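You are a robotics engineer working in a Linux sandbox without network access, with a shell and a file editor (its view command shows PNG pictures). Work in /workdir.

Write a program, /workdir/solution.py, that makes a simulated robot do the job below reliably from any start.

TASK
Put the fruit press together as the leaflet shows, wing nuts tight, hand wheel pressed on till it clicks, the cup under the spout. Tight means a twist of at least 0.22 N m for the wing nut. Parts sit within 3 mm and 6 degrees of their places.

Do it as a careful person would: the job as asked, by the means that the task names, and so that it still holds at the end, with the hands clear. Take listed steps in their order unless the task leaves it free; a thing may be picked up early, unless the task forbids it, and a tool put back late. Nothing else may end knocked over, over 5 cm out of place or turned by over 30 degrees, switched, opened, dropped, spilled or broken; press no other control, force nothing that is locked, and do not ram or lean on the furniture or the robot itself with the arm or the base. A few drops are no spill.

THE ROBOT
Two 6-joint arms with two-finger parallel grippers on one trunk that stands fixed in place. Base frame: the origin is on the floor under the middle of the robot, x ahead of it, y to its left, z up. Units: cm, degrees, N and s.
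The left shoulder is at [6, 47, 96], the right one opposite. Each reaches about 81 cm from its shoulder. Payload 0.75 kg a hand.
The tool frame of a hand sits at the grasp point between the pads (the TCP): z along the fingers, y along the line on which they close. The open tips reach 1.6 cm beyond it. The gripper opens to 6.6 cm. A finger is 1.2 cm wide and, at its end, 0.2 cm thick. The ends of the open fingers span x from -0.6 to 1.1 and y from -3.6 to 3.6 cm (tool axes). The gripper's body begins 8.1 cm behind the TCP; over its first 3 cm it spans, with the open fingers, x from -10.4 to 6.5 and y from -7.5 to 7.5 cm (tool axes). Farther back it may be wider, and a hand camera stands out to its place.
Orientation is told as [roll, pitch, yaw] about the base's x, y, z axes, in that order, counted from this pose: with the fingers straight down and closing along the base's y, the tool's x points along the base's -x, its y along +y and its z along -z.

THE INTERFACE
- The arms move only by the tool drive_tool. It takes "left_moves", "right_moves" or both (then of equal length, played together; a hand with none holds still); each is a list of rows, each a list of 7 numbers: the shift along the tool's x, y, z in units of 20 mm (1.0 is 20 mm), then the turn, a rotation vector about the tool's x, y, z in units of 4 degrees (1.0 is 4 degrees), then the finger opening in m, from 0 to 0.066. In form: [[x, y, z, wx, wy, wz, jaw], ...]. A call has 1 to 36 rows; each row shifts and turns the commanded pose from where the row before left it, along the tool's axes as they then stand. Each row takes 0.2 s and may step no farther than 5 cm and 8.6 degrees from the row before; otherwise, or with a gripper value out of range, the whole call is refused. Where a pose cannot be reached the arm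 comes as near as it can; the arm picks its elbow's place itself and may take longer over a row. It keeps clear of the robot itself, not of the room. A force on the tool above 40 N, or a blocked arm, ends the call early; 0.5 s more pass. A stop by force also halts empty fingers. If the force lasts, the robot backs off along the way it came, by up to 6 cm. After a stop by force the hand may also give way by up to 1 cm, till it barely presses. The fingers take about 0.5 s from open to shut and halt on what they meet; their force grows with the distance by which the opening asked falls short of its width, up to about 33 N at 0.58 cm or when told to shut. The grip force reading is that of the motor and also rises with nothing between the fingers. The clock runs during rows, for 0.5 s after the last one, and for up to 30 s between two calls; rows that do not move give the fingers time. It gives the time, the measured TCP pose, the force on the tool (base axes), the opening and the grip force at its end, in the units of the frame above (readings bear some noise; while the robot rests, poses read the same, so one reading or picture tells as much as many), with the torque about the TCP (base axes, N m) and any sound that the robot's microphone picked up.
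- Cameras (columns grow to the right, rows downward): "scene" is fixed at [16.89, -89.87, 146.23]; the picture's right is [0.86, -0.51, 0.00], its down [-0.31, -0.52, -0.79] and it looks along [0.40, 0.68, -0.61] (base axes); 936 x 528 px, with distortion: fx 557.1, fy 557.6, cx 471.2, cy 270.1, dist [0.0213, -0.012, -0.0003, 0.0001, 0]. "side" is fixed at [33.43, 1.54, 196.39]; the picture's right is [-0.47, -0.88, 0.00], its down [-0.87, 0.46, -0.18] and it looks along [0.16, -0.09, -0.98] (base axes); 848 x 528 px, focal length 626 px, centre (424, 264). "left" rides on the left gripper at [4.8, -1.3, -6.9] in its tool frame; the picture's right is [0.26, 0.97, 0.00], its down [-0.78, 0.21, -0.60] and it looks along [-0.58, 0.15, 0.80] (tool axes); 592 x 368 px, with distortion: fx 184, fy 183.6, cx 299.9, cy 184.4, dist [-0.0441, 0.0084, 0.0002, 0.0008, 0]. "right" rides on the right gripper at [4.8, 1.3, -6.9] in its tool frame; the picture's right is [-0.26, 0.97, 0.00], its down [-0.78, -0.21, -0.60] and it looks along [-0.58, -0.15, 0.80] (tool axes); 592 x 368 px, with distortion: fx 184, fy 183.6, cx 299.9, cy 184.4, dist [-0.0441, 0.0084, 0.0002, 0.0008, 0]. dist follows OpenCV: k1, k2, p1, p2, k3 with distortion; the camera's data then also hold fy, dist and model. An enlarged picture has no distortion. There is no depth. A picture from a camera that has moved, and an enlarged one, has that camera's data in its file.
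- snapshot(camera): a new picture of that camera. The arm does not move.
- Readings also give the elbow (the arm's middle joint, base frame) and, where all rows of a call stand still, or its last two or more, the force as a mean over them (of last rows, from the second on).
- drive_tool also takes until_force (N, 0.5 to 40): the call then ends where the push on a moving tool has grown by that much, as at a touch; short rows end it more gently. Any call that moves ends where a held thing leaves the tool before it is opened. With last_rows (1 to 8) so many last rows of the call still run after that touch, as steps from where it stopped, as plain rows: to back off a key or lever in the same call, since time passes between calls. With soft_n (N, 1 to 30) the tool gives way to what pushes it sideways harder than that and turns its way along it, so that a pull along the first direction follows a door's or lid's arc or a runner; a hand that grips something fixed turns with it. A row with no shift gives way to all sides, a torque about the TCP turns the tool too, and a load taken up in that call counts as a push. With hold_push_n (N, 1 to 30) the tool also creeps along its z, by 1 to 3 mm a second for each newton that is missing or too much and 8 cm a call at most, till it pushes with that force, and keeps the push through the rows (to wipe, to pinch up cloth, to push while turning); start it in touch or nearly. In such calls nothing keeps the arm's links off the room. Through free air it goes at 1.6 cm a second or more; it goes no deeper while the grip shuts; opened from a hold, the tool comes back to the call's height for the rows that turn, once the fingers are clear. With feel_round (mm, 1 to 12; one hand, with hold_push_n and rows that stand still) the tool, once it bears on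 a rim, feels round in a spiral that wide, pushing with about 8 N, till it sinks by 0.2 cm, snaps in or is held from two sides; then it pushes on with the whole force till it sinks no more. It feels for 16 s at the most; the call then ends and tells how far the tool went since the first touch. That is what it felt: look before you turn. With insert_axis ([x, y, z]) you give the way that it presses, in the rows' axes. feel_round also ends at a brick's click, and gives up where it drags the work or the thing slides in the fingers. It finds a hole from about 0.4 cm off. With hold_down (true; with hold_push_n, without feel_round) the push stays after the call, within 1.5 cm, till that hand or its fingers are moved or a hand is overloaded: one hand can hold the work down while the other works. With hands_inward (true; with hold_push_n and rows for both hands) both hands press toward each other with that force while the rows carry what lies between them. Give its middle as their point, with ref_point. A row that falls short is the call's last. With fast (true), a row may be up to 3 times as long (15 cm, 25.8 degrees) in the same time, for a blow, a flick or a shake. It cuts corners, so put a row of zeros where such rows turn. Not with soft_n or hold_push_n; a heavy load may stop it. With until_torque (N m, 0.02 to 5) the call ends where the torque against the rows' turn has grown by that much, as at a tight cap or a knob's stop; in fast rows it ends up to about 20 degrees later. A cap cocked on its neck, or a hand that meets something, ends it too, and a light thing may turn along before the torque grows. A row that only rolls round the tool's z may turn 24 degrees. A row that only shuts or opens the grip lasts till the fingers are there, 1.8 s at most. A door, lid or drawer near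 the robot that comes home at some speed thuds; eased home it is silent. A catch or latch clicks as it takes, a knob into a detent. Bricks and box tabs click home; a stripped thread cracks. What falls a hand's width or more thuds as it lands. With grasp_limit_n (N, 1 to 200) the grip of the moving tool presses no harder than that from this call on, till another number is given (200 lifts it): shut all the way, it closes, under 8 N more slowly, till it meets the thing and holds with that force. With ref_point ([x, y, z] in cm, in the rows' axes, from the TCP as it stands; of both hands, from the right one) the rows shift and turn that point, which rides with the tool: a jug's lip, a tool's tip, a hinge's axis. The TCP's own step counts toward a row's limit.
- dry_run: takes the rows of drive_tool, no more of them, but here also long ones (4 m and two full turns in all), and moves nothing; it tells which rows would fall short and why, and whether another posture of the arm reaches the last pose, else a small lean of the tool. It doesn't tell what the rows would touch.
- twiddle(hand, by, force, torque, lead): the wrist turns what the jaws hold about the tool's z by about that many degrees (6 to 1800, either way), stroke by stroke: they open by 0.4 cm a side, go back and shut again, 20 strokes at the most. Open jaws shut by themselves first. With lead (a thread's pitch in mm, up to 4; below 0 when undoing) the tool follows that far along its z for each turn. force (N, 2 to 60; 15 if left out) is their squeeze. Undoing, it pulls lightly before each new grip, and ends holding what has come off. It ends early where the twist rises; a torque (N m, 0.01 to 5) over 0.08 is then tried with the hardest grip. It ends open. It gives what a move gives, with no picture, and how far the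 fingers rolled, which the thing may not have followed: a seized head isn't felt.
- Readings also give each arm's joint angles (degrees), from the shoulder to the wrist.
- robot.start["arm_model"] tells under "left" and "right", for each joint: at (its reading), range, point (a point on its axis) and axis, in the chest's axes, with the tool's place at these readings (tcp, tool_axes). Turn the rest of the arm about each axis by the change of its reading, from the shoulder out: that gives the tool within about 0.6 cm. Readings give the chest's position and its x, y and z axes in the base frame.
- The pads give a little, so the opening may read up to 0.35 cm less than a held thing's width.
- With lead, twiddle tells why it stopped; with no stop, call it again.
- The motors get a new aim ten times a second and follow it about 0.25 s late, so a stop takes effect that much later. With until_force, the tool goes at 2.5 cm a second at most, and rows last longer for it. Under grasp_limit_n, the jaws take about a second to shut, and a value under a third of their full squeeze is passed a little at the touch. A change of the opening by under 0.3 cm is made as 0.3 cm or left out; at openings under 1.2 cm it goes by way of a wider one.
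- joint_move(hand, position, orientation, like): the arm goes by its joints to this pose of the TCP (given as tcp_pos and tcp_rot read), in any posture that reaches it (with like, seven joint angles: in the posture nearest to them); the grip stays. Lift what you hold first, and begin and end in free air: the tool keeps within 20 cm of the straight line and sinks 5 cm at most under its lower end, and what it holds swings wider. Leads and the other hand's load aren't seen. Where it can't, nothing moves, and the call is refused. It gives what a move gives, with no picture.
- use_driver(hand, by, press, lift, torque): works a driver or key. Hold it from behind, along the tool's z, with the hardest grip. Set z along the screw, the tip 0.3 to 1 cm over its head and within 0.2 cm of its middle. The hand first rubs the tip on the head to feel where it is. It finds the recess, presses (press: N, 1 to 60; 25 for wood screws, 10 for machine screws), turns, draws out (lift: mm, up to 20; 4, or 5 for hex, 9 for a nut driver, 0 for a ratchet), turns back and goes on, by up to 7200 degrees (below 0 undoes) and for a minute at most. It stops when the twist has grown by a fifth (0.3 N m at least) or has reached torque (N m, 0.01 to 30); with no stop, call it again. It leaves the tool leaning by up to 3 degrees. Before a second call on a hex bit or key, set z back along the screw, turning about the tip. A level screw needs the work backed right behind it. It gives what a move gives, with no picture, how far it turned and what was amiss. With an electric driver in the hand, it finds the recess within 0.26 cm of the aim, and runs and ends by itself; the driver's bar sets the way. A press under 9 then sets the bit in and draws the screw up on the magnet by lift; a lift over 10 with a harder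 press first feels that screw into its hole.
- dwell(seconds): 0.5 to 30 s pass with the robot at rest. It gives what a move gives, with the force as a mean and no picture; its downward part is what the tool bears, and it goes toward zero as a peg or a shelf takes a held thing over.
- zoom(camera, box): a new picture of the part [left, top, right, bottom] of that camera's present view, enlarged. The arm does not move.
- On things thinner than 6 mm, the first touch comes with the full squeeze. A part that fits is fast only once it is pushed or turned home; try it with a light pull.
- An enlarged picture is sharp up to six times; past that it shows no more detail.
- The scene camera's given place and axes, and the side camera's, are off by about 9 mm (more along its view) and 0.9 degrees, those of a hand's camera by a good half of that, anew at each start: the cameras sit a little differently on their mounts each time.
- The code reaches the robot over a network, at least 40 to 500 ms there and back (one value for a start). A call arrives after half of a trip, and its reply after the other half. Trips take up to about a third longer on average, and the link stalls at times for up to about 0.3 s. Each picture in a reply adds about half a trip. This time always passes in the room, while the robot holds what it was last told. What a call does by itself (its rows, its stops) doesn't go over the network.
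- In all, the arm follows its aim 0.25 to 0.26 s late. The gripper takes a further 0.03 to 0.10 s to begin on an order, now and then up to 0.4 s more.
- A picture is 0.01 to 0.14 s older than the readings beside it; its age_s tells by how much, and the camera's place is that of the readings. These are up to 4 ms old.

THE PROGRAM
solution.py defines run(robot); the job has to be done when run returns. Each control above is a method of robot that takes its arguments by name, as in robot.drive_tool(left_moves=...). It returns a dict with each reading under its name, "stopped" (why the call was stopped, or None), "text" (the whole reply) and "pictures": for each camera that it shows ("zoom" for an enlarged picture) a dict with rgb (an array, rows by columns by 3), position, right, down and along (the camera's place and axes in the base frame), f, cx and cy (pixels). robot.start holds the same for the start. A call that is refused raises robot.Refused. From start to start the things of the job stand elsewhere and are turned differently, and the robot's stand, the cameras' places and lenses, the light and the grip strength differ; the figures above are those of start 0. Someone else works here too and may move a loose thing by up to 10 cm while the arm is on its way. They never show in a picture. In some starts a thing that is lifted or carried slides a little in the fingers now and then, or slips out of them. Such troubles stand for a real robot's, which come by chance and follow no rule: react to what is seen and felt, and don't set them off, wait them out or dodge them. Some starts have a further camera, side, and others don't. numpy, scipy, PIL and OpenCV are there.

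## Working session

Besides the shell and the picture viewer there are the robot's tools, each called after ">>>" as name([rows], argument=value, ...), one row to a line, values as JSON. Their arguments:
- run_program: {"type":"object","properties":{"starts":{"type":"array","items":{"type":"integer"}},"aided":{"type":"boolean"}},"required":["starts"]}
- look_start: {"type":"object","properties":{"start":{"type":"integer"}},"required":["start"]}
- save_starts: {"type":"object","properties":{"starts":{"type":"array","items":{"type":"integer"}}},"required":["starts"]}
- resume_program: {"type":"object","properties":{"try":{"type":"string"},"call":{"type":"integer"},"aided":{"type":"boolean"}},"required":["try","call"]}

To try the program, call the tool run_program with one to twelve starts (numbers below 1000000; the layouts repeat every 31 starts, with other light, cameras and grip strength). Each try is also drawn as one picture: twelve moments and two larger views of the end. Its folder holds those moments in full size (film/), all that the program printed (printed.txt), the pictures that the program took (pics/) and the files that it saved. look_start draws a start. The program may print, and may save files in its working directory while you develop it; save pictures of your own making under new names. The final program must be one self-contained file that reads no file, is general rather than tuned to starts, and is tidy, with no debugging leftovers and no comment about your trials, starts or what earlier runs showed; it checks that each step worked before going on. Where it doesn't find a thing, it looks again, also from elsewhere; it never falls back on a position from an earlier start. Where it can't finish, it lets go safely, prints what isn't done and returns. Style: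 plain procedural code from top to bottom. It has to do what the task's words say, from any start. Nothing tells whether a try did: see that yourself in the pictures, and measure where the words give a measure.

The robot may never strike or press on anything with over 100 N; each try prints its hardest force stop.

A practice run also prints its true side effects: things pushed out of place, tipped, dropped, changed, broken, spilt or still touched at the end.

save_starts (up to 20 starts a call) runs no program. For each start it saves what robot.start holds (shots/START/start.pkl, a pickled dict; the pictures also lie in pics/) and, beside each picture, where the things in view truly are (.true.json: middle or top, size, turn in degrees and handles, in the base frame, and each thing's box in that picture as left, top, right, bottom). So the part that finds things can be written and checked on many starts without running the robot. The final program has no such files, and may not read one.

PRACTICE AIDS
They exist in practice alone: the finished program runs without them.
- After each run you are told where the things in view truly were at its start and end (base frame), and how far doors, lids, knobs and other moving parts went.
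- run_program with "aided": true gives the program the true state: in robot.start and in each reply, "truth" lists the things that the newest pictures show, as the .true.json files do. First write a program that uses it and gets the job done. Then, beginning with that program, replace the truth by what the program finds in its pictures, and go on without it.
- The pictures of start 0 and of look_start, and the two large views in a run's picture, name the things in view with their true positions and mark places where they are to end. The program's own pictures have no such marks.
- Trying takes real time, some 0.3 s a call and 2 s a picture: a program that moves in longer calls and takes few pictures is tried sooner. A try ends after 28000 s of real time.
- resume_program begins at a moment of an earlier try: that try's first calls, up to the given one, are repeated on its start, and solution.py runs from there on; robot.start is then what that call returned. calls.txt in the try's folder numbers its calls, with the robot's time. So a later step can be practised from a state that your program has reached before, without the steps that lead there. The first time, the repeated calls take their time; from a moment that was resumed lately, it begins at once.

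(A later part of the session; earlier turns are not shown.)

```bash
cd /workdir/dev; cat src/j_look.py src/g_search.py
```

```text
# ---------------------------------------------------------------- looking

OUTLOOKS = np.array([[10.0, -19, 102, 0, 107, -48], [17, -1, 87, 0, 107, -58], [56, 10, 58, 0, 91, 21], [50, -12, 89, 0, 79, 11]])
WEDGED = [(0, 0, 0), (0.6, -9, 0), (1.0, -12.5, 0), (1.15, -16, 0), (1.3, -20, 0), (0.6, 9, 0), (1.0, 13, 0), (1.0, 0, 8.5), (1.0, 0, -8.5)]
IN_GROOVE = [(0, 0, 0), (0.1, 9, 0), (0.1, -9, 0)]
SLIPS = [pose(turns(1, turn), [x, 0, z]) for turn in range(-30, 31, 10) for x, z in ((0, 0), (0.8, 0), (-0.8, 0), (0, 0.8), (0, -0.8))]
SHIFTING = np.array([0.5, 0.5, 0.1, 1, 1, 6])
FLAT_ON_TABLE, PROPPED = [0.45, 0.45, 0.02, 0.1, 0.1, 8], [0.45, 0.45, 0.3, 4, 4, 8]
LOOSE_PARTS = [YOKE, WHEEL, HOOP, STRAINER, CUP, NUT, NUT, SLEEVE, SLEEVE]


def take_view(camera, points=None):
    """A new picture, enlarged round the points if there are any."""
    if points is None:
        picture = world.robot.snapshot(camera=camera.name)['pictures'][camera.name]
    else:
        size = camera.lens.size
        uv = np.clip(project(camera.lens, apply(inverse(place(camera)), points)), 0, size)
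        extent = size * np.clip(np.max(np.ptp(uv, axis=0) / size), 1 / 6, 1)
        corner = np.clip((uv.min(0) + uv.max(0) - extent) / 2, 0, size - extent)
        picture = world.robot.zoom(camera=camera.name, box=np.r_[corner, corner + extent].round().tolist())['pictures']['zoom']
    world.P[camera.slot, camera.slot] += np.diag(np.repeat([0.004, 0.015] if camera.hand else [0.01, 0.003], 3) ** 2)
    return make_view(camera, picture)


def fit(thing, view, least=0.45):
    """Measure the thing and believe the result if its edges agree; None if the view does not show it."""
    found = measure(thing, view)
    if found and found.count > 30:
        if found.quality > least and found.surprise < 7:
            believe(found)
            return True
        return False


def ball(centre, radius):
    return centre + radius * np.vstack([np.eye(3), -np.eye(3)])


def outline(kind, T, margin=1.15):
    return apply(T, kind.middle + (kind.skin[::7] - kind.middle) * margin)


def shows(camera, thing, stance=None):
    """How many of the thing's marks the camera sees, counted up to a hundred."""
    return len(visible_marks(thing, camera, camera.lens, stance or present_stance(), 100)[0])


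def agreement(thing, T, views, sigma=STANDING):
    """How well the thing's edges agree with the views if it lies at about T."""
    before = thing.T, world.x.copy(), world.P.copy()
    reseat(thing, T, sigma)
    fits = [found for found in (measure(thing, view) for view in views) if found and found.count > 30]
    thing.T, world.x, world.P = before
    return np.average([found.quality for found in fits], weights=[found.scale for found in fits]) if fits else 0


def nut_poses(T):
    """A lying nut rolls onto one wing or the other, and a standing one spins."""
    if abs(wrap(lean(T), 180)) < 20:
        return [T @ at(yaw=a) for a in range(0, 180, 20)], [0.1, 0.1, 0.15, 1, 1, 8]
    ground = at(*T[:2, 3], TABLE, heading(T[:3, 2]) + 90) @ at(y=-0.9)
    return [nearest_alike(NUT, ground @ rest, T) for rest in NUT.rests[:4]], [0.25, 0.25, 0.02, 0.1, 0.1, 6]


def stave_poses(T):
    """A stave in a pocket or a rack stands upright on the floor, or leans wedged between the walls."""
    sockets = [(place(world.base) @ pocket(k), WEDGED) for k in range(10)]
    for rack in [place(thing) for thing in world.things if thing.kind is RACK]:
        sockets.append((rack @ at(np.clip(apply(inverse(rack) @ T, STAVE.middle)[0], -12, 12), 0, RACK_FLOOR), IN_GROOVE))
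    poses = [nearest_alike(STAVE, socket @ pose(rot([x, y, 0]), Z * rise), T) for socket, ways in sockets
             if norm(apply(socket, STAVE.middle) - apply(T, STAVE.middle)) < 2.2 for rise, x, y in ways]
    return poses, [0.1, 0.1, 0.12, 1.5, 1.5, 2]


def nearest_alike(kind, T, other):
    return max(T @ np.array(kind.alike), key=lambda same: np.sum((same * other)[:3, :3]))


def reconsider(thing, views):
    """Of the poses that a part may have taken unseen, go on with the one that fits best."""
    T = place(thing)
    poses, sigma = nut_poses(T) if thing.kind is NUT else stave_poses(T)
    scores = [agreement(thing, other, views, sigma) for other in poses]
    scores[:1] = [score + 0.04 * (thing.kind is STAVE) for score in scores[:1]]
    if poses and norm(gap(T, poses[np.argmax(scores)]) * [0, 0, 8, 1, 1, 1]) > (10 if thing.kind is NUT else 5):
        reseat(thing, poses[np.argmax(scores)], sigma)


def regain(thing, views):
    """A held part may have pivoted between the pads and slid along them. Go on with the pose that the views together bear out best."""
    T, start, outcomes = own_pose(thing), (thing.T, world.x, world.P), []
    for slip in [None] + SLIPS:
        thing.T, world.x, world.P = [value.copy() for value in start]
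        score, verdicts = 0.1 * len(views) ** 0.5, []
        if slip is not None:
            reseat(thing, at(PAD_X_OFFSET, 0, 0.8) @ slip @ at(-PAD_X_OFFSET, 0, -0.8) @ T, np.zeros(6), thing.hand)
            doubt(thing, [0.35, 0.08, 0.35, 1.2, 5, 1.2])
            score = -0.03 * norm(gap(np.eye(4), slip) * [1, 1, 1, 0.1, 0.1, 0.1])
        for view in views:
            found = measure(thing, view)
            if found and found.count > 30:
                score += min(found.count / 120, 1) * (found.quality - 0.25)
                verdicts.append(found.quality > 0.48)
                if verdicts[-1]:
                    believe(found)
        outcomes.append((score, verdicts, thing.T, world.x, world.P))
    _, verdicts, thing.T, world.x, world.P = max(outcomes, key=lambda outcome: outcome[0])
    return verdicts


def views_of(thing, landmarks, points, cameras):
    """Pictures from those of the cameras that show the thing, with the landmarks in them measured."""
    views = [take_view(camera, points) for camera in cameras if shows(camera, thing) > 35]
    for view in views:
        for landmark in landmarks:
            fit(landmark, view)
    return views


def look(thing, landmarks, points, cameras, play=SHIFTING):
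    """Measure the thing and the landmarks round the points, allowing a loose thing that play if it does not fit at once.
    Tells whether it is there, or None if no camera sees its place."""
    views = views_of(thing, landmarks, points, cameras)
    if thing.kind in (NUT, STAVE) and not thing.hand:
        reconsider(thing, views)
    before = world.x, world.P.copy()
    verdicts = [fit(thing, view) for view in views]
    if thing.hand and False in verdicts:
        world.x, world.P = before
        views += views_of(thing, landmarks, points, [camera for camera in world.cameras if camera not in cameras])
        verdicts = regain(thing, sorted(views, key=lambda view: -view.lens.f[0] / norm(place(view.camera)[:3, 3] - place(thing)[:3, 3])))
    elif verdicts.count(False) > verdicts.count(True):
        doubt(thing, play)
        verdicts = [fit(thing, view, 0.52) for view in views]
    return verdicts.count(True) >= verdicts.count(False) if any(verdict is not None for verdict in verdicts) else None


def fixed_cameras():
    return [camera for camera in world.cameras if not camera.hand]


def sees(camera, points, stance=None, but=None):
    """The share of the points that lie in the camera's open view."""
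    return np.mean(in_sight(camera, points, stance or present_stance(), but))


def watch(arm, points, but=None, across=np.zeros(3)):
    """Take the hand to where its camera has the points in open view, if possible looking across that direction."""
    centre, size = points.mean(0), norm(points - points.mean(0)).max()
    azimuth, dip, roll, far = [g.ravel() for g in np.meshgrid(range(0, 360, 20), (10, 25, 40, 55, 70, 85), range(0, 360, 45), (15, 23, 34))]
    sight = turns(2, azimuth) @ turns(1, 90 + dip)
    R = sight @ turns(2, roll) @ turns(1, 18)
    Q = joints_for(arm, pose(R, centre - sight[:, :, 2] * (far + size)[:, None] - R @ arm.camera.T[:3, 3]))
    costs = strain(arm, Q) + norm(Q - arm.q) / 150 + far / 12 + 4 * (sight[:, :, 2] @ across) ** 2 + (not across.any()) * (85 - dip) / 40
    mate = other_arm(arm)
    others, mates, best = hindrances(arm), scenery(arm_shapes(mate, true_joints(mate), mate.opening)), (np.inf, None)
    for k in np.argsort(costs)[:300]:
        if costs[k] < best[0] and all(clearance(moving_shapes(arm, Q[k]), near, room + 1) > room for near, room in ((mates, 6.5), (others, 3.5))):
            seen = sees(arm.camera, points, {**present_stance(), arm.name: (Q[k] - world.x[arm.error], arm.opening)}, but)
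            if seen > 0.4 and costs[k] + 8 * (1 - seen) < best[0]:
                best = costs[k] + 8 * (1 - seen), Q[k]
    if best[1] is not None:
        travel(arm, best[1])
        rest(arm)
    return best[1] is not None


def free_arms(point):
    return sorted([arm for arm in world.arms if not arm.held], key=lambda arm: norm(point - arm.shoulder))


def best_guess(thing, views, rough, ways, others):
    """How the thing lies near the rough pose, on the table or propped on the others: its pose, score and standard deviations."""
    kind = thing.kind
    area = apply(rough, kind.middle)[:2] + [[-3, -3], [3, 3]]
    guesses = [(*search(kind, views, area, [way])[0], FLAT_ON_TABLE) for way in ways]
    if len(ways) == 1:
        return guesses[0]
    for way in ways if clearance([(kind, rough)], others, 1.5) < 1.5 else []:
        T, score = search(kind, views, area, [way], True)[0]
        guesses += [(T, score - 0.2, PROPPED)] if abs(clearance([(kind, T)], others, 0.5, -0.5)) < 0.5 else []
    return max(guesses, key=lambda guess: guess[1] + 3 * agreement(thing, guess[0], views, guess[2]))


def find(thing, views, area=WORK_AREA, ways=(0,)):
    """Search the views for the thing and look closer at what may be it. If it is there, it joins the world's things."""
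    kind, wary, others = thing.kind, len(ways) > 1, scenery(shapes_of(world.things))
    for T, score in search(kind, views, area, ways):
        if score < 0.35:
            break
        frame, spots = ball(apply(T, kind.middle), kind.radius + 2.5), apply(T, kind.spots)
        if not any(sees(camera, spots) > 0.7 for camera in world.cameras if camera.hand or not wary):
            any(watch(arm, spots) for arm in free_arms(T[:3, 3]))
        shares = [sees(camera, spots) for camera in world.cameras]
        close = [take_view(camera, frame) for camera, share in zip(world.cameras, shares) if share > min(0.7, max(shares) - 0.1) > 0.25]
        if not close:
            continue
        T, score, sigma = best_guess(thing, close, T, ways, others)
        before = world.x, world.P.copy()
        reseat(thing, T, sigma)
        world.things.append(thing)
        verdicts = [fit(thing, view, (0.6 if view.camera.hand else 0.5) if wary and not kind.righting else 0.42) for view in close]
        if score > 0.55 and verdicts.count(True) >= max(verdicts.count(False), 1) and clearance(shapes_of([thing]), others, 0, -0.33) > -0.33:
            return True
        world.things.pop()
        world.x, world.P = before
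    return False


def overview(move, turn=0):
    """Pictures of the whole table from the fixed cameras and from several postures of each free arm, turned that far at the shoulder."""
    views = [take_view(camera) for camera in fixed_cameras()]
    for arm in free_arms(np.zeros(3)):
        for q in (OUTLOOKS + [turn, 0, 0, 0, 0, 0]) * arm.mirror:
            move(arm, q)
            views.append(take_view(arm.camera))
            fit(arm.fingers, views[-1])
        move(arm, PARK)
    return views


def peer_round(thing, views, ways):
    """Look for the thing on those patches of the table that the views show least."""
    grid = np.array([(x, y, TABLE + 1) for x in np.arange(30, 82, 2.0) for y in np.arange(-58, 59, 2.0)])
    space = np.min([distance(m, apply(inverse(T), grid + Z * z)) for m, T in shapes_of(world.things) for z in (0, 4.4)], 0)
    grid = grid[(space > 0.8) & (np.min([norm(grid - arm.shoulder) for arm in world.arms], 0) < 80)]
    need = np.exp(-sum(in_sight(view.camera, grid, view.stance) * 1.0 for view in views))
    close = norm(grid[:, None] - grid) < 5.5
    for _ in range(8):
        k = np.argmax(close @ need)
        patch, need = grid[close[k]], need * ~close[k]
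        for arm in free_arms(grid[k]):
            if watch(arm, patch):
                if find(thing, [take_view(arm.camera, apply(at(*grid[k]), ring(9, 0)))], grid[k, :2] + [[-8, -8], [8, 8]], ways):
                    return True
                break
    return False


def locate(thing):
    """Find a lost thing: near where it was, then from other sides, then anywhere."""
    centre, ways = thing.T[:3, 3], range(len(thing.kind.rests))
    ground = at(*centre[:2], TABLE + 1)
    area, frame = centre[:2] + [[-14, -14], [14, 14]], apply(ground, ring(13 + thing.kind.radius / 2, 0))
    patch, views = apply(ground, ring(4, 0) + ring(10, 0)), []
    for arm in [None] + free_arms(centre) if centre.any() else []:
        if arm is None or watch(arm, patch):
            views += [take_view(camera, frame) for camera in world.cameras if sees(camera, patch) > 0.2]
            if find(thing, views, area, ways):
                return True
    for arm in free_arms(centre):
        park(arm)
    views = overview(travel, world.random.uniform(-15, 0))
    return find(thing, views, WORK_AREA, ways) or peer_round(thing, views, ways)


def add_thing(kind, T, sigma):
    world.things.append(new_thing(kind, T, sigma))
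    return world.things[-1]


def find_base(views):
    """Tells whether at least two of the views agree on where the press stands."""
    guesses = sorted([search(BASE, [view])[0] + (view,) for view in views], key=lambda guess: -guess[1])
    before = world.x, world.P.copy()
    world.base = add_thing(BASE, guesses[0][0], [6, 6, 0.02, 0.1, 0.1, 8])
    if sum(bool(fit(world.base, view, 0.4)) for _, _, view in guesses) >= 2:
        return True
    world.things.pop()
    world.x, world.P = before
    return False


def survey():
    """Look over the table from all sides and find the press and its parts."""
    for arm in world.arms:
        swing_to(arm, (arm.q + PARK) / 2)
        swing_to(arm, PARK)
    for turn in (0, -8, -16):
        views = overview(swing_to, turn)
        if find_base(views):
            break
    else:
        raise Setback('the press was not found')
    behind_press = place(world.base)[:2, 3] + [[12, -25], [32, 25]]
    add_thing(LEAFLET, search(LEAFLET, views, behind_press)[0][0], STANDING)
    for kind in [FULL_RACK] * 2 + LOOSE_PARTS:
        thing = new_thing(kind, np.eye(4), STANDING)
        if find(thing, views):
            for view in views if kind is not NUT else []:
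                fit(thing, view, 0.5)
            if kind is FULL_RACK:
                thing.kind = RACK
                for slot in RACK_SLOTS:
                    add_thing(STAVE, place(thing) @ slot, [0.3, 0.3, 0.03, 1, 1, 2])
        else:
            world.lost.append(thing)
    for thing in list(world.lost):
        if peer_round(thing, views, (0,)):
            world.lost.remove(thing)
        else:
            reseat(thing, np.eye(4), STANDING)


# ---------------------------------------------------------------- finding things on the table

COLOURS = {'green': ([-1.1, -0.9, -0.15], [0.6, 0.3, 0.2]), 'slate': ([-1.0, -0.5, -0.5], [0.4, 0.15, 0.15]),
           'red': ([-0.3, 1.0, -0.25], [0.5, 0.4, 0.2]), 'brass': ([-0.4, 0.0, 0.7], [0.6, 0.2, 0.3]),
           'oak': ([-0.6, 0.3, 0.36], [0.4, 0.15, 0.25]), 'pale': ([0.35, -0.27, -0.32], [0.4, 0.1, 0.1]),
           'enamel': ([-0.2, -0.25, -0.3], [0.6, 0.1, 0.12])}
WORK_AREA = np.array([[22.0, -70.0], [92.0, 72.0]])
REFINING = [(40, 1.0, 1), (24, 0.7, 0.4), (16, 0.5, 0.15), (10, 0.3, 0.08), (6, 0.15, 0.04), (6, 0.1, 0.02)]
CELL = 6


def open_sight(view, height):
    """Where, on a coarse grid of the picture, the camera sees down to that height, and the points it sees there."""
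    C, lens = place(view.camera, view.stance), view.lens
    uv = np.stack(np.meshgrid(*[np.arange(0, n, CELL, dtype=float) for n in lens.size]), -1)
    xy = (uv - lens.centre) / lens.f
    for _ in range(3):
        xy += (uv - project(lens, np.dstack([xy, np.ones(xy.shape[:2])]))) / lens.f
    rays = np.dstack([xy, np.ones(xy.shape[:2])]) @ C[:3, :3].T
    points = C[:3, 3] + rays * (height - C[2, 3]) / np.minimum(rays[..., 2:], -1e-3)
    sight = np.all((points[..., :2] > WORK_AREA[0] - 10) & (points[..., :2] < WORK_AREA[1] + 10), -1)
    sight[sight] = ~hidden_by(screens(view.camera, view.stance), C[:3, 3], points[sight])
    return sight, points


def likeness(view, colour, level):
    """How near each pixel comes to the colour, which is told against that of the table."""
    if 'table' not in view.maps:
        sight, points = open_sight(view, TABLE)
        sight &= (np.abs(points[..., 0] - 58) < 20) & (np.abs(points[..., 1]) < 55)
        view.maps['table'] = np.median(view.image[::CELL, ::CELL][sight], 0) if sight.sum() > 150 else table_colour(view.camera)
        view.camera.tables.append(view.maps['table'])
    if (colour, level) not in view.maps:
        mean, spread = np.array(COLOURS[colour], np.float32)
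        view.maps[colour, level] = cv2.pyrDown(likeness(view, colour, level - 1)) if level else np.exp(
            -0.5 * np.sum(((view.image - np.float32(view.maps['table']) - mean) / spread) ** 2, -1))
    return view.maps[colour, level]


def evidence(kind, tries, views, sights, blur, marks):
    """How well the kind's colour and edges show at each of the poses tried, over all views that see it."""
    total, weight = np.zeros(len(tries)), np.full(len(tries), 0.6)
    for view, sight in zip(views, sights):
        T = inverse(place(view.camera, view.stance)) @ tries
        k = np.nonzero(sample(cv2.dilate(sight, np.ones((9, 9))), project(view.lens, T[None, :, :3, 3]) / CELL)[0])[0]
        if not len(k):
            continue
        R, t = np.swapaxes(T[k, :3, :3], 1, 2), T[k, None, :3, 3]
        level = int(np.clip(np.log2(blur * view.lens.f[0] / max(np.median(t[..., 2]), 5)), 0, 4))
        uv, halo = project(view.lens, kind.spots @ R + t), project(view.lens, kind.halo @ R + t)
        seen, like = sample(sight, uv / CELL), likeness(view, kind.colour, level)
        score = np.mean(seen * (sample(like, uv / 2 ** level) - sample(like, halo / 2 ** level).mean(1, keepdims=True)), 1)
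        if marks:
            points = seen_from(kind.marks[:marks], -np.einsum('kij,kj->ki', R, t[:, 0])) @ R + t
            uv = project(view.lens, points)
            along = unit(project(view.lens, points + 0.05 * kind.marks[:marks, 3:6] @ R) - uv)
            score += 2 * seen.mean(1) * grain_match(view, level, uv, along).mean(1)
        total[k] += score
        weight[k] += seen.mean(1)
    for thing in world.things:
        if thing.kind is kind:
            total[distance(kind, apply(inverse(place(thing)), tries[:, :3, :3] @ kind.middle + tries[:, :3, 3])) < 0.9] = 0
    return total / weight


def laid(kind, states):
    """Poses on the table, propped up or in a rack, for rows of x, y, yaw, pitch, roll, rise and the number of the way to lie."""
    _, _, yaw, pitch, roll, rise, way = states.T
    places = pose(turns(0, roll) @ turns(1, pitch) @ turns(2, yaw), np.c_[states[:, :2], np.full(len(states), TABLE)])
    poses = places @ np.array(kind.rests)[way.astype(int)]
    if rise.any():
        poses[:, 2, 3] = TABLE + np.abs(rise) - (poses[:, 2, :3] @ kind.skin.T).min(1)
    for rack in shapes_of(world.things) if kind is STAVE else []:
        x, y, _ = apply(inverse(rack[1]), places[:, :3, 3]).T
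        racked = (np.abs(x) < 12) & (np.abs(y) < 3.4) & (way == 0) & (rack[0] is RACK)
        poses[racked] = rack[1] @ pose(turns(0, -3 * y[racked]), np.outer(x[racked], X) + Z * RACK_FLOOR)
    return poses


def search(kind, views, area=WORK_AREA, ways=(0,), propped=False):
    """The likeliest poses of the kind within the area, best first, each with its score."""
    height = TABLE + max(apply(kind.rests[0], kind.spots)[:, 2].mean() - 1, 0.1)
    sights = [open_sight(view, height)[0].astype(np.float32) for view in views]
    n, askew = int(np.clip(np.prod(area[1] - area[0]) * 2, 4000, 20000)), np.array([12, 12, 0.4]) * propped
    states = np.c_[world.random.uniform(*area, (n, 2)), world.random.uniform(-kind.swing, kind.swing, n),
                   world.random.normal(size=(n, 3)) * askew, world.random.choice(ways, n)]
    scores = evidence(kind, laid(kind, states), views, sights, 0.7, 0)
    for keep, blur, turn in np.repeat(REFINING, 1 + propped, 0):
        states = np.repeat(states[peaks(states, scores, keep)], 50 + 50 * propped, 0)
        change = world.random.normal(size=(len(states), 6)) * [blur, blur, turn * kind.swing * min(4 / kind.radius, 1) ** 0.5, *askew * blur]
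        change *= world.random.uniform(0, 1.3, (len(states), 1))
        change[::50] = 0
        states[:, :6] += change
        scores = evidence(kind, laid(kind, states), views, sights, blur, 100 if kind.radius < 10 else 250)
    best = peaks(states, scores, 3, 3.5)
    return list(zip(laid(kind, states[best]), scores[best]))


def peaks(states, scores, count, apart=1.5):
    scores, best = scores.copy(), []
    while len(best) < count and scores.max() > -np.inf:
        best.append(scores.argmax())
        scores[(norm(states[:, :2] - states[best[-1], :2]) < apart) & (states[:, -1] == states[best[-1], -1])] = -np.inf
    return best
```

```bash
cd /workdir/dev; cat src/k_handle.py src/m_job.py
```

```text
# ---------------------------------------------------------------- taking and setting parts

SLIDING = np.array([0.15, 0.02, 0.15, 0.4, 3, 0.4])
SETTLING = np.array([0.1, 0.1, 0.1, 2, 2, 4])
SURE_ENOUGH, TO_TABLE = 0.06, 0.4


def near(arm, T, way, posture):
    travel(arm, joints_for(arm, shifted(T, way), posture))
    rest(arm)


def settle(arm, goal, point, way, tolerance):
    """Come along way until the point (in the tool's frame) lies where the tool pose goal puts it; tells what is missing."""
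    for attempt in range(5):
        run_up(arm, goal, way)
        miss = gap(tool_pose(arm) @ at(*point), goal @ at(*point))
        if attempt and -miss[:3] @ unit(way) > 0.7:
            break
        learn(arm, 0.85 * miss, apply(goal, point))
        if norm(miss[:3]) < tolerance:
            break
    return norm(miss[:3])


def grasp_pose(move):
    return place(move.thing) @ move.thing.kind.alike[move.take.index] @ move.grip.T


def look_at_fingers(arm, thing, play=SHIFTING, landmarks=()):
    """Measure a thing at or between the fingers: with the fixed cameras or the other hand's if the hand's own does not show it."""
    points = np.vstack([outline(thing.kind, place(thing)), ball(tool_pose(arm)[:3, 3], 2.5)])
    seen = look(thing, [arm.fingers, *landmarks], points, [arm.camera], play)
    second = seen or look(thing, [arm.fingers, *landmarks], points, fixed_cameras(), play)
    seen, helper = seen if second is None else second, other_arm(arm)
    if seen is None and not thing.hand and watch(helper, points[::3], thing):
        seen = look(thing, [arm.fingers, *landmarks], points, [helper.camera], play)
        park(helper)
    return seen


def in_groove(stave, rack):
    """A stave in a rack has gone wherever the rack went; it may have slid along the groove."""
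    T = inverse(place(rack)) @ place(stave)
    doubt(rack, [0.2, 0.2, 0, 0, 0, 1])
    tie(stave, rack, nearest_alike(STAVE, at(apply(T, STAVE.middle)[0], 0, RACK_FLOOR), T), [0.3, 0.06, 0.03, 0.7, 0.5, 1])


def hold(arm, thing, grip):
    """The jaws have shut: the thing now lies between the pads, squared to them."""
    T = inverse(tool_pose(arm)) @ place(thing)
    slip = inverse(grip) @ inverse(T)
    reseat(thing, pose(rot(rotvec(slip[:3, :3]) * [1, 0, 1]), slip[:3, 3] * Y) @ T, np.zeros(6), arm)
    doubt(thing, [0.15, 0.06, 0.15, 1.5, 3, 1.5])
    arm.held, arm.width, thing.seated = thing, arm.opening, False


def let_go(move, T, sigma=SETTLING):
    """Leave the held part, which will then have that pose, and draw the hand back."""
    arm, thing = move.arm, move.thing
    if move.put.spot.rim or thing.kind is not CUP:
        rest(arm)
    for daring in (0, 0.5):
        out = way_out(arm, true_joints(arm), move.grip, hindrances(arm), scenery(shapes_of([thing])), daring=daring)
        if out.cost < np.inf:
            break
    reseat(thing, T, sigma)
    arm.held, arm.jaw = None, out.opening
    drive(arm, [arm.aim] * 3)
    run_back(arm, out.way)


def run_back(arm, way):
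    glide(arm, shifted(tool_pose(arm), way))
    rest(arm)


def grasp(move):
    arm, thing, way = move.arm, move.thing, move.take.way
    planned, racks = place(thing), [rack for rack in [move.take.spot.anchor] if rack.kind is RACK]
    for rack in racks:
        in_groove(thing, rack)
    set_jaws(arm, move.take.opening)
    near(arm, grasp_pose(move), way, move.take.q)
    for share in (0.6, 0):
        if look_at_fingers(arm, thing, SHIFTING * [1, 1, 1, 2, 2, 0.1] if racks else SHIFTING, racks) is False:
            lose(thing)
            raise Surprise(f'the {thing.kind.name} is not where it was')
        if norm(gap(planned, place(thing)) * [1, 1, 1, 0.2, 0.2, 0.1]) > 2.5:
            raise Surprise(f'the {thing.kind.name} has shifted')
        glide(arm, *[shifted(grasp_pose(move), way * part) for part in ((1, 0.75) if share else (0.2,))])
        if settle(arm, shifted(grasp_pose(move), way * share), np.zeros(3), way * 0.15, 0.3 if share else 0.2) > 0.7:
            run_back(arm, way * (1 - share))
            doubt(thing, SHIFTING)
            raise Setback(f'the fingers did not get round the {thing.kind.name}')
    if thing.kind is NUT:
        glide(arm, shifted(grasp_pose(move), -Z * TO_TABLE))
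        drive(arm, [arm.aim + bracing(arm, arm.q, -Z * 1.5)] * 2)
        shut(arm)
    else:
        set_jaws(arm, 0, grasp_limit_n=200)
    if abs(arm.opening - move.grip.width + 0.15) > 0.4:
        set_jaws(arm, move.take.opening)
        run_back(arm, way)
        lose(thing)
        raise Setback(f'the fingers missed the {thing.kind.name}')
    hold(arm, thing, thing.kind.alike[move.take.index] @ move.grip.T)
    arm.errand = move


def draw_out(move, path):
    """Lift the held part by these shifts; if it sticks, leave it where it is."""
    arm, start, before = move.arm, tool_pose(move.arm), place(move.thing)
    stopped = drive(arm, aims_for(arm, postures_to(arm, [shifted(start, shift) for shift in path], 0.5)), True)['stopped']
    if stopped or tool_pose(arm)[2, 3] - start[2, 3] < min(path[-1][2] - 1.6, 1.0):
        with suppress(Setback):
            glide(arm, start)
        let_go(move, before, 2.5 * SETTLING)
        raise Setback(f'the {move.thing.kind.name} sticks')


def goal_of(move, shift=0.0, home=False):
    """Where the part is to be let go, or to come to rest, as things are now known."""
    where = move.put.spot
    T = (where.homes if home else where.places)[move.put.index] @ inverse(move.thing.kind.alike[move.take.index])
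    return shifted(place(where.anchor) @ inverse(where.origin) @ T, shift)


def entry_of(move):
    """How far over its goal the part meets the rim."""
    return move.put.spot.rim - (goal_of(move) - goal_of(move, home=True))[2, 3]


def tool_for(move, shift=0.0):
    return goal_of(move, shift) @ inverse(own_pose(move.thing))


def foot_of(move):
    """The middle of the held part's underside, in the tool's frame."""
    return apply(own_pose(move.thing) @ move.thing.kind.alike[move.take.index], np.zeros(3))


def miss_of(move):
    """The shift from the held part's foot to its goal."""
    return apply(tool_for(move), foot_of(move)) - apply(tool_pose(move.arm), foot_of(move))


def mouth_of(move):
    return apply(tool_for(move, Z * entry_of(move)), foot_of(move))


def widest_doubt(move):
    """The standard deviation of the held part's foot against its spot, as a vector the way it is greatest."""
    J = (sway(move.thing, mouth_of(move)) - sway(move.put.spot.anchor, mouth_of(move)))[:3] * [[1], [1], [0.6]]
    values, vectors = np.linalg.eigh(J @ world.P @ J.T)
    return vectors[:, -1] * np.sqrt(values[-1])


def look_at_seat(move, cameras):
    thing, anchor = move.thing, move.put.spot.anchor
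    marks = [anchor] if anchor.kind is RACK else [world.base] + [t for t in world.things if t.kind is YOKE and t.seated]
    return look(thing, marks, np.vstack([outline(thing.kind, place(thing)), ball(mouth_of(move), 4)]), cameras)


def take_aim(move, *limits):
    """Measure the part against its seat, unless it can't be made out. The other hand's camera helps, from the sides where
    more doubt is left than the limits allow."""
    helper = other_arm(move.arm)
    rest(move.arm)
    doubt(move.thing, SLIDING / 2)
    seen = look_at_seat(move, [camera for camera in world.cameras if camera is not helper.camera or not parked(helper)])
    for limit in limits:
        if norm(widest_doubt(move)) > limit and watch(helper, ball(mouth_of(move) + Z, 1.5), move.thing, unit(widest_doubt(move))):
            seen = look_at_seat(move, [helper.camera])
    return seen is not False


def peck(move, scatter):
    """Dab the part at the rim, righting the aim each time, until it dips in."""
    arm, entry = move.arm, entry_of(move)
    depth = 0.6 if entry else 0.3
    for k in range(5 if scatter else 3):
        aside = scatter * np.array([np.cos(2.5 * k), np.sin(2.5 * k), 0]) * (k > 0)
        run_up(arm, tool_for(move, Z * (entry - depth) + aside), Z * (depth + 0.6))
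        miss = miss_of(move)
        if -miss[2] < entry - 0.25 and norm(miss[:2]) < 0.6 or entry < 0.5 and norm(miss[:2] + aside[:2]) < 0.08:
            return True
        learn(arm, np.r_[0.8 * (miss + aside)[:2], np.zeros(4)], apply(tool_pose(arm), foot_of(move)))
    return False


def lower(move):
    """Take the part down until it stands or sticks; tells whether it may be let go there."""
    entry = entry_of(move)
    for depth in np.unique([1.2, entry + 0.4, entry + 1.0, entry + 1.6]):
        glide(move.arm, tool_for(move, Z * (entry - depth)))
        sunk = entry + miss_of(move)[2]
        if sunk < min(entry - 0.7, 0.55) or entry and norm(miss_of(move)[:2]) > 0.9:
            return False
        if depth > entry and (move.put.spot.deep_enough or entry - 0.3) < sunk < depth - 0.15:
            return True
    return sunk > min(entry - 0.4, entry / 2)


def gone_in(move):
    """A stave may give way in the fingers instead of going in: see that its foot is down between the walls."""
    if move.thing.kind is not STAVE:
        return True
    doubt(move.thing, 2 * SLIDING)
    seen = take_aim(move, 2 * SURE_ENOUGH)
    miss, entry = miss_of(move), entry_of(move)
    return seen and norm(miss[:2]) < 0.5 and entry + miss[2] > min(0.6, 0.68 * entry)


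def thread_in(move):
    """Bring the part from just over its rim down into its seat. An aim that has to be changed much is taken again."""
    arm, where = move.arm, move.put.spot
    way = 0.8 * unit(where.path[0])
    for attempt in range(6):
        with suppress(Bump):
            settle(arm, tool_for(move, Z * (entry_of(move) + 0.6)), foot_of(move), way, 0.3)
            meant = tool_for(move)
            aimed = take_aim(move, 0 if attempt % 2 else SURE_ENOUGH, SURE_ENOUGH)
            if not (within_reach(move, true_joints(arm)) or restance(move) and within_reach(move, true_joints(arm))):
                break
            if norm(gap(meant, tool_for(move)) * [1, 1, 1, 0.14, 0.14, 0.03]) < 1.2:
                entry = entry_of(move)
                settle(arm, tool_for(move, Z * (entry + 0.4)), foot_of(move), way, 0.15)
                if aimed and peck(move, 0.04 * attempt * bool(entry)) and (not entry or lower(move) and gone_in(move)):
                    if not where.finish or where.finish(move):
                        return
        draw_out(move, [Z * (entry_of(move) + 0.8 + miss_of(move)[2])])
    raise Setback(f'the {move.thing.kind.name} did not go in')


def within_reach(move, posture):
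    q = joints_for(move.arm, tool_for(move), posture)
    room = room_left(move.arm, q, move.arm.opening, hindrances(move.arm), move.put.spot.daring)
    return excess(move.arm, q) < 1 and np.abs(q - posture).max() < 45 and room > -0.5


def restance(move):
    """Choose the part's pose at its spot anew, for the grip as it has turned out; tells whether there is one."""
    stance = stance_at(move.thing, move.put.spot, move.arm, present_grip(move))
    move.put = move.put if stance is NO_WAY else stance
    return stance is not NO_WAY


def present_grip(move):
    """The grip as it has turned out."""
    T = inverse(own_pose(move.thing) @ move.thing.kind.alike[move.take.index])
    return Record(T=T, width=move.arm.opening + 0.12, opening=move.grip.opening + move.arm.opening + 0.12 - move.grip.width, cost=0.0)


def deliver(move, exact):
    """Carry the held part to its spot and leave it there."""
    arm, thing, where = move.arm, move.thing, move.put.spot
    for attempt in range(3):
        restance(move)
        near(arm, tool_for(move), where.path[-1] + Z, move.put.q)
        doubt(thing, SLIDING)
        look_at_seat(move, [arm.camera])
        q = joints_for(arm, tool_for(move), move.put.q)
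        if excess(arm, q) < 1 and room_left(arm, q, arm.opening, hindrances(arm), where.daring) > -0.1 + 0.2 * (attempt == 0):
            break
    else:
        raise Setback(f'the {thing.kind.name} sits badly in the fingers')
    glide(arm, *[tool_for(move, shift) for shift in [where.path[-1] + Z, *where.path[::-1]] if norm(shift) > entry_of(move) + 0.9])
    if exact or where.rim:
        thread_in(move)
    else:
        settle(arm, tool_for(move, Z * 0.6), foot_of(move), Z * 0.8, 0.25)
        if where.finish:
            return where.finish(move)
        lower(move)
    let_go(move, goal_of(move, home=True))


def carry(move, exact):
    """Make the move. A part that is already on its way into the spot is only pushed on."""
    park(other_arm(move.arm))
    grasp(move)
    miss, turn = miss_of(move), gap(tool_pose(move.arm), tool_for(move))[3:]
    if norm(miss[:2]) < 0.5 and norm(turn) < 20 and -miss[2] < entry_of(move) - 0.5 and not move.put.spot.finish:
        if lower(move) and gone_in(move):
            return let_go(move, goal_of(move, home=True))
    draw_out(move, move.take.spot.path)
    look_at_fingers(move.arm, move.thing)
    deliver(move, exact)


def shove(move):
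    arm, thing, way = move.arm, move.thing, move.take.way
    start = place(thing) @ move.grip.T
    park(other_arm(arm))
    set_jaws(arm, move.take.opening)
    near(arm, start, way, move.take.q)
    look_at_fingers(arm, thing)
    start = shifted(start, apply(place(thing), thing.kind.middle) - apply(move.take.spot.places[0], thing.kind.middle))
    glide(arm, shifted(start, way), shifted(start, way * 0.2))
    settle(arm, start, np.zeros(3), way * 0.15, 0.25)
    glide(arm, shifted(start, move.take.spot.path[-1]), start, pace=0.25)
    run_back(arm, way)


def rake(thing, shift, move):
    """Sweep the thing along the table with the held stave, and put the stave back."""
    glide(move.arm, tool_for(move), tool_for(move, shift), tool_for(move, 0.8 * shift), tool_for(move, 0.8 * shift + 3 * Z), pace=0.3)
    reseat(thing, shifted(place(thing), 0.8 * shift), STANDING)
    lose(thing)
    put_aside(move.arm)


def tip_over(move):
    """Stand the held part on its edge, and draw the hand out from under it."""
    glide(move.arm, tool_for(move))
    let_go(move, goal_of(move))
    lose(move.thing)
    run_back(move.arm, -6 * tool_pose(move.arm)[:3, 2])


def put_aside(arm):
    """Put what the hand holds back where it stood, or on a free place of the table."""
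    errand = arm.errand
    if norm(miss_of(errand)[:2]) < 1 and -miss_of(errand)[2] < entry_of(errand) + 0.5:
        draw_out(errand, [Z * (entry_of(errand) + 1.5 + miss_of(errand)[2])])
    turned = abs(arm.opening + 0.15 - errand.grip.width) > 0.5
    move = Record(thing=arm.held, arm=arm, grip=errand.grip if turned else present_grip(errand), cost=0.0, take=errand.take)
    source = errand.take.spot
    back = [source] if source.anchor.kind is RACK and source is not errand.put.spot and not turned else []
    back += [errand.put.spot] if errand.put.spot.finish is tip_over else []
    arm.errand = move
    for stop in chain(back, islice(free_places(move.thing, [[move]]), 80)):
        move.put = stance_at(move.thing, stop, arm, move.grip)
        if move.put is not NO_WAY:
            return deliver(move, False)
    move.put = errand.put
    raise Setback(f'there is no place to put down the {move.thing.kind.name}')


def inspect(thing, play, closely=False):
    """Look at a thing that has been let go, from elsewhere too if it does not show. It is lost if it is not there."""
    points, marks = outline(thing.kind, place(thing), 1.6), [world.base]
    seen = None if closely else look(thing, marks, points, world.cameras, play)
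    for arm in free_arms(points[0]):
        if not seen and watch(arm, points[::5], thing, unit(world.random.normal(size=3)) * closely):
            seen = look(thing, marks, points, world.cameras if closely else [arm.camera], play)
    if seen is False:
        lose(thing)
        raise Setback(f'the {thing.kind.name} is not where it was put')


# ---------------------------------------------------------------- the job

SETBACKS = 10


def check_table():
    """Loose things that the fixed cameras no longer show in their places count as lost."""
    views = [take_view(camera) for camera in fixed_cameras()]
    for thing in list(world.things):
        if not thing.seated and thing.kind not in (BASE, LEAFLET):
            fits = [found.quality for found in (measure(thing, view) for view in views) if found and found.count > 60]
            if fits and max(fits) < 0.35:
                with suppress(Setback):
                    inspect(thing, SHIFTING)


def loose(kind):
    return [thing for thing in world.things if thing.kind is kind and not thing.seated]


def tidy_up(kind):
    """Empty the hands and bring the knowledge of the table up to date."""
    for arm in world.arms:
        if arm.held:
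            put_aside(arm)
    check_table()
    for thing in list(world.lost):
        if thing.T[:3, 3].any() or thing.kind is kind and not loose(kind):
            if locate(thing):
                world.lost.remove(thing)
            else:
                reseat(thing, np.eye(4), STANDING)
    if not loose(kind):
        raise Setback(f'no {kind.name} was found')


def middle_of(thing):
    return apply(place(thing), thing.kind.middle)


def arrivals(kind, target):
    return [thing for thing in loose(kind) if norm(middle_of(thing) - apply(target.homes[0], kind.middle)) < 2.5]


def choose_move(kind, seat_for, rescuing):
    """The next move toward seating a part of that kind, and whether it ends in the seat."""
    target = seat_for()
    things = arrivals(kind, target) or loose(kind)
    move = rescuing_move(kind) if rescuing else NO_WAY
    move = righting_move(things[0], target) if move is NO_WAY and kind.righting and lean(place(things[0])) > 60 else move
    move = next_move(things, target) if move is NO_WAY else move
    move = clearing_move(things, seat_for) if move is NO_WAY else move
    for daring in (0.25, 0.5, 0.75):
        move = next_move(things, target, daring) if move is NO_WAY else move
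    for thing in things:
        move = nudging_move(thing) if move is NO_WAY else move
    if move is NO_WAY:
        if not arrivals(kind, target):
            lose(things[0])
        raise Setback(f'no arm can bring the {kind.name} to its place')
    return move, move.put.spot is target


def sits_well(thing, target):
    """Whether the thing is seen at home in its seat. A first look that speaks against it is checked from close by."""
    kind, expected = thing.kind, place(thing)
    for closely in (False, True):
        inspect(thing, 2.5 * SETTLING, closely)
        home = place(target.anchor) @ inverse(target.origin) @ target.homes[0]
        off, tilt = middle_of(thing) - apply(home, kind.middle), abs(wrap(lean(place(thing)), 180))
        if norm(off[:2]) < {CUP: 0.2, STAVE: 0.55}.get(kind, 0.35) and abs(off[2]) < (0.6 if kind is STRAINER else 0.3) and tilt < (8 if kind is STAVE else 5):
            return True
        if not closely:
            reseat(thing, expected, SETTLING)
    return False


def stand_up(stave, target):
    """Push the top of a leaning stave over its foot, so that it drops into the pocket."""
    for _ in range(2):
        home = place(target.anchor) @ inverse(target.origin) @ target.homes[0]
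        top = max(apply(place(stave), [Z * 0.9, Z * (STAVE_LENGTH - 0.9)]), key=lambda point: point[2])
        shift = (home[:3, 3] - top) * [1, 1, 0]
        move = shoving_move(stave, top, shift) if norm(shift) > 0.5 else NO_WAY
        if move is NO_WAY:
            break
        shove(move)
        reseat(stave, nearest_alike(STAVE, home, place(stave)), SETTLING)
        if sits_well(stave, target):
            return True
    return False


def install(kind, *which):
    """Bring a part of that kind to its seat and see that it sits there."""
    setbacks, world.failures = 0, []
    for _ in range(3 * SETBACKS):
        move = None
        try:
            target = kind.seat(*which)
            for thing in arrivals(kind, target):
                if not thing.hand:
                    thing.seated = sits_well(thing, target) or kind is STAVE and stand_up(thing, target)
                    if thing.seated:
                        return thing
                    print(f'trying again: the {kind.name} sits askew')
            tidy_up(kind)
            move, last = choose_move(kind, lambda: kind.seat(*which), setbacks < SETBACKS / 2)
            if not move.grip.width:
                shove(move)
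                lose(move.thing)
                continue
            carry(move, last)
            if not last and move.thing in world.things:
                inspect(move.thing, 2.5 * SETTLING)
        except Setback as setback:
            print(f'trying again: {setback}')
            world.failures += [move] if move and not isinstance(setback, Surprise) else []
            setbacks += 1
            if setbacks > SETBACKS:
                break
    raise Setback(f'the {kind.name} could not be put in its place')


def fasten(side):
    nut = None
    for attempt in range(SETBACKS // 2):
        nut = nut if nut and nut.seated else install(NUT, side)
        try:
            return tighten(nut_arm(side), nut, side, 0.1 + 0.05 * attempt)
        except Setback as setback:
            print(f'trying again: {setback}')
    raise Setback('a wing nut could not be tightened')


def fill_pockets():
    for k in pocket_order():
        install(STAVE, k)


STRAINER.seat, STAVE.seat, HOOP.seat, SLEEVE.seat = strainer_seat, pocket_seat, hoop_seat, sleeve_seat
YOKE.seat, NUT.seat, WHEEL.seat, CUP.seat = yoke_seat, nut_seat, wheel_seat, cup_seat
STEPS = [('the strainer', install, STRAINER), ('the staves', fill_pockets), ('the hoop', install, HOOP),
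         ('the left sleeve', install, SLEEVE, 1), ('the right sleeve', install, SLEEVE, -1), ('the yoke', install, YOKE),
         ('the left wing nut', fasten, 1), ('the right wing nut', fasten, -1), ('the hand wheel', install, WHEEL), ('the cup', install, CUP)]


def withdraw():
    """Put down whatever is still held and take both hands well clear of the press."""
    for arm in world.arms * 4:
        with suppress(Setback):
            if arm.held:
                put_aside(arm)
            park(arm)


def run(robot):
    set_up(robot)
    done = 0
    try:
        survey()
        for _, step, *details in STEPS:
            step(*details)
            done += 1
        print('the press is put together')
    except Setback as setback:
        print(f'giving up: {setback}; not done: ' + ', '.join(step[0] for step in STEPS[done:]))
    if world.things:
        withdraw()
```

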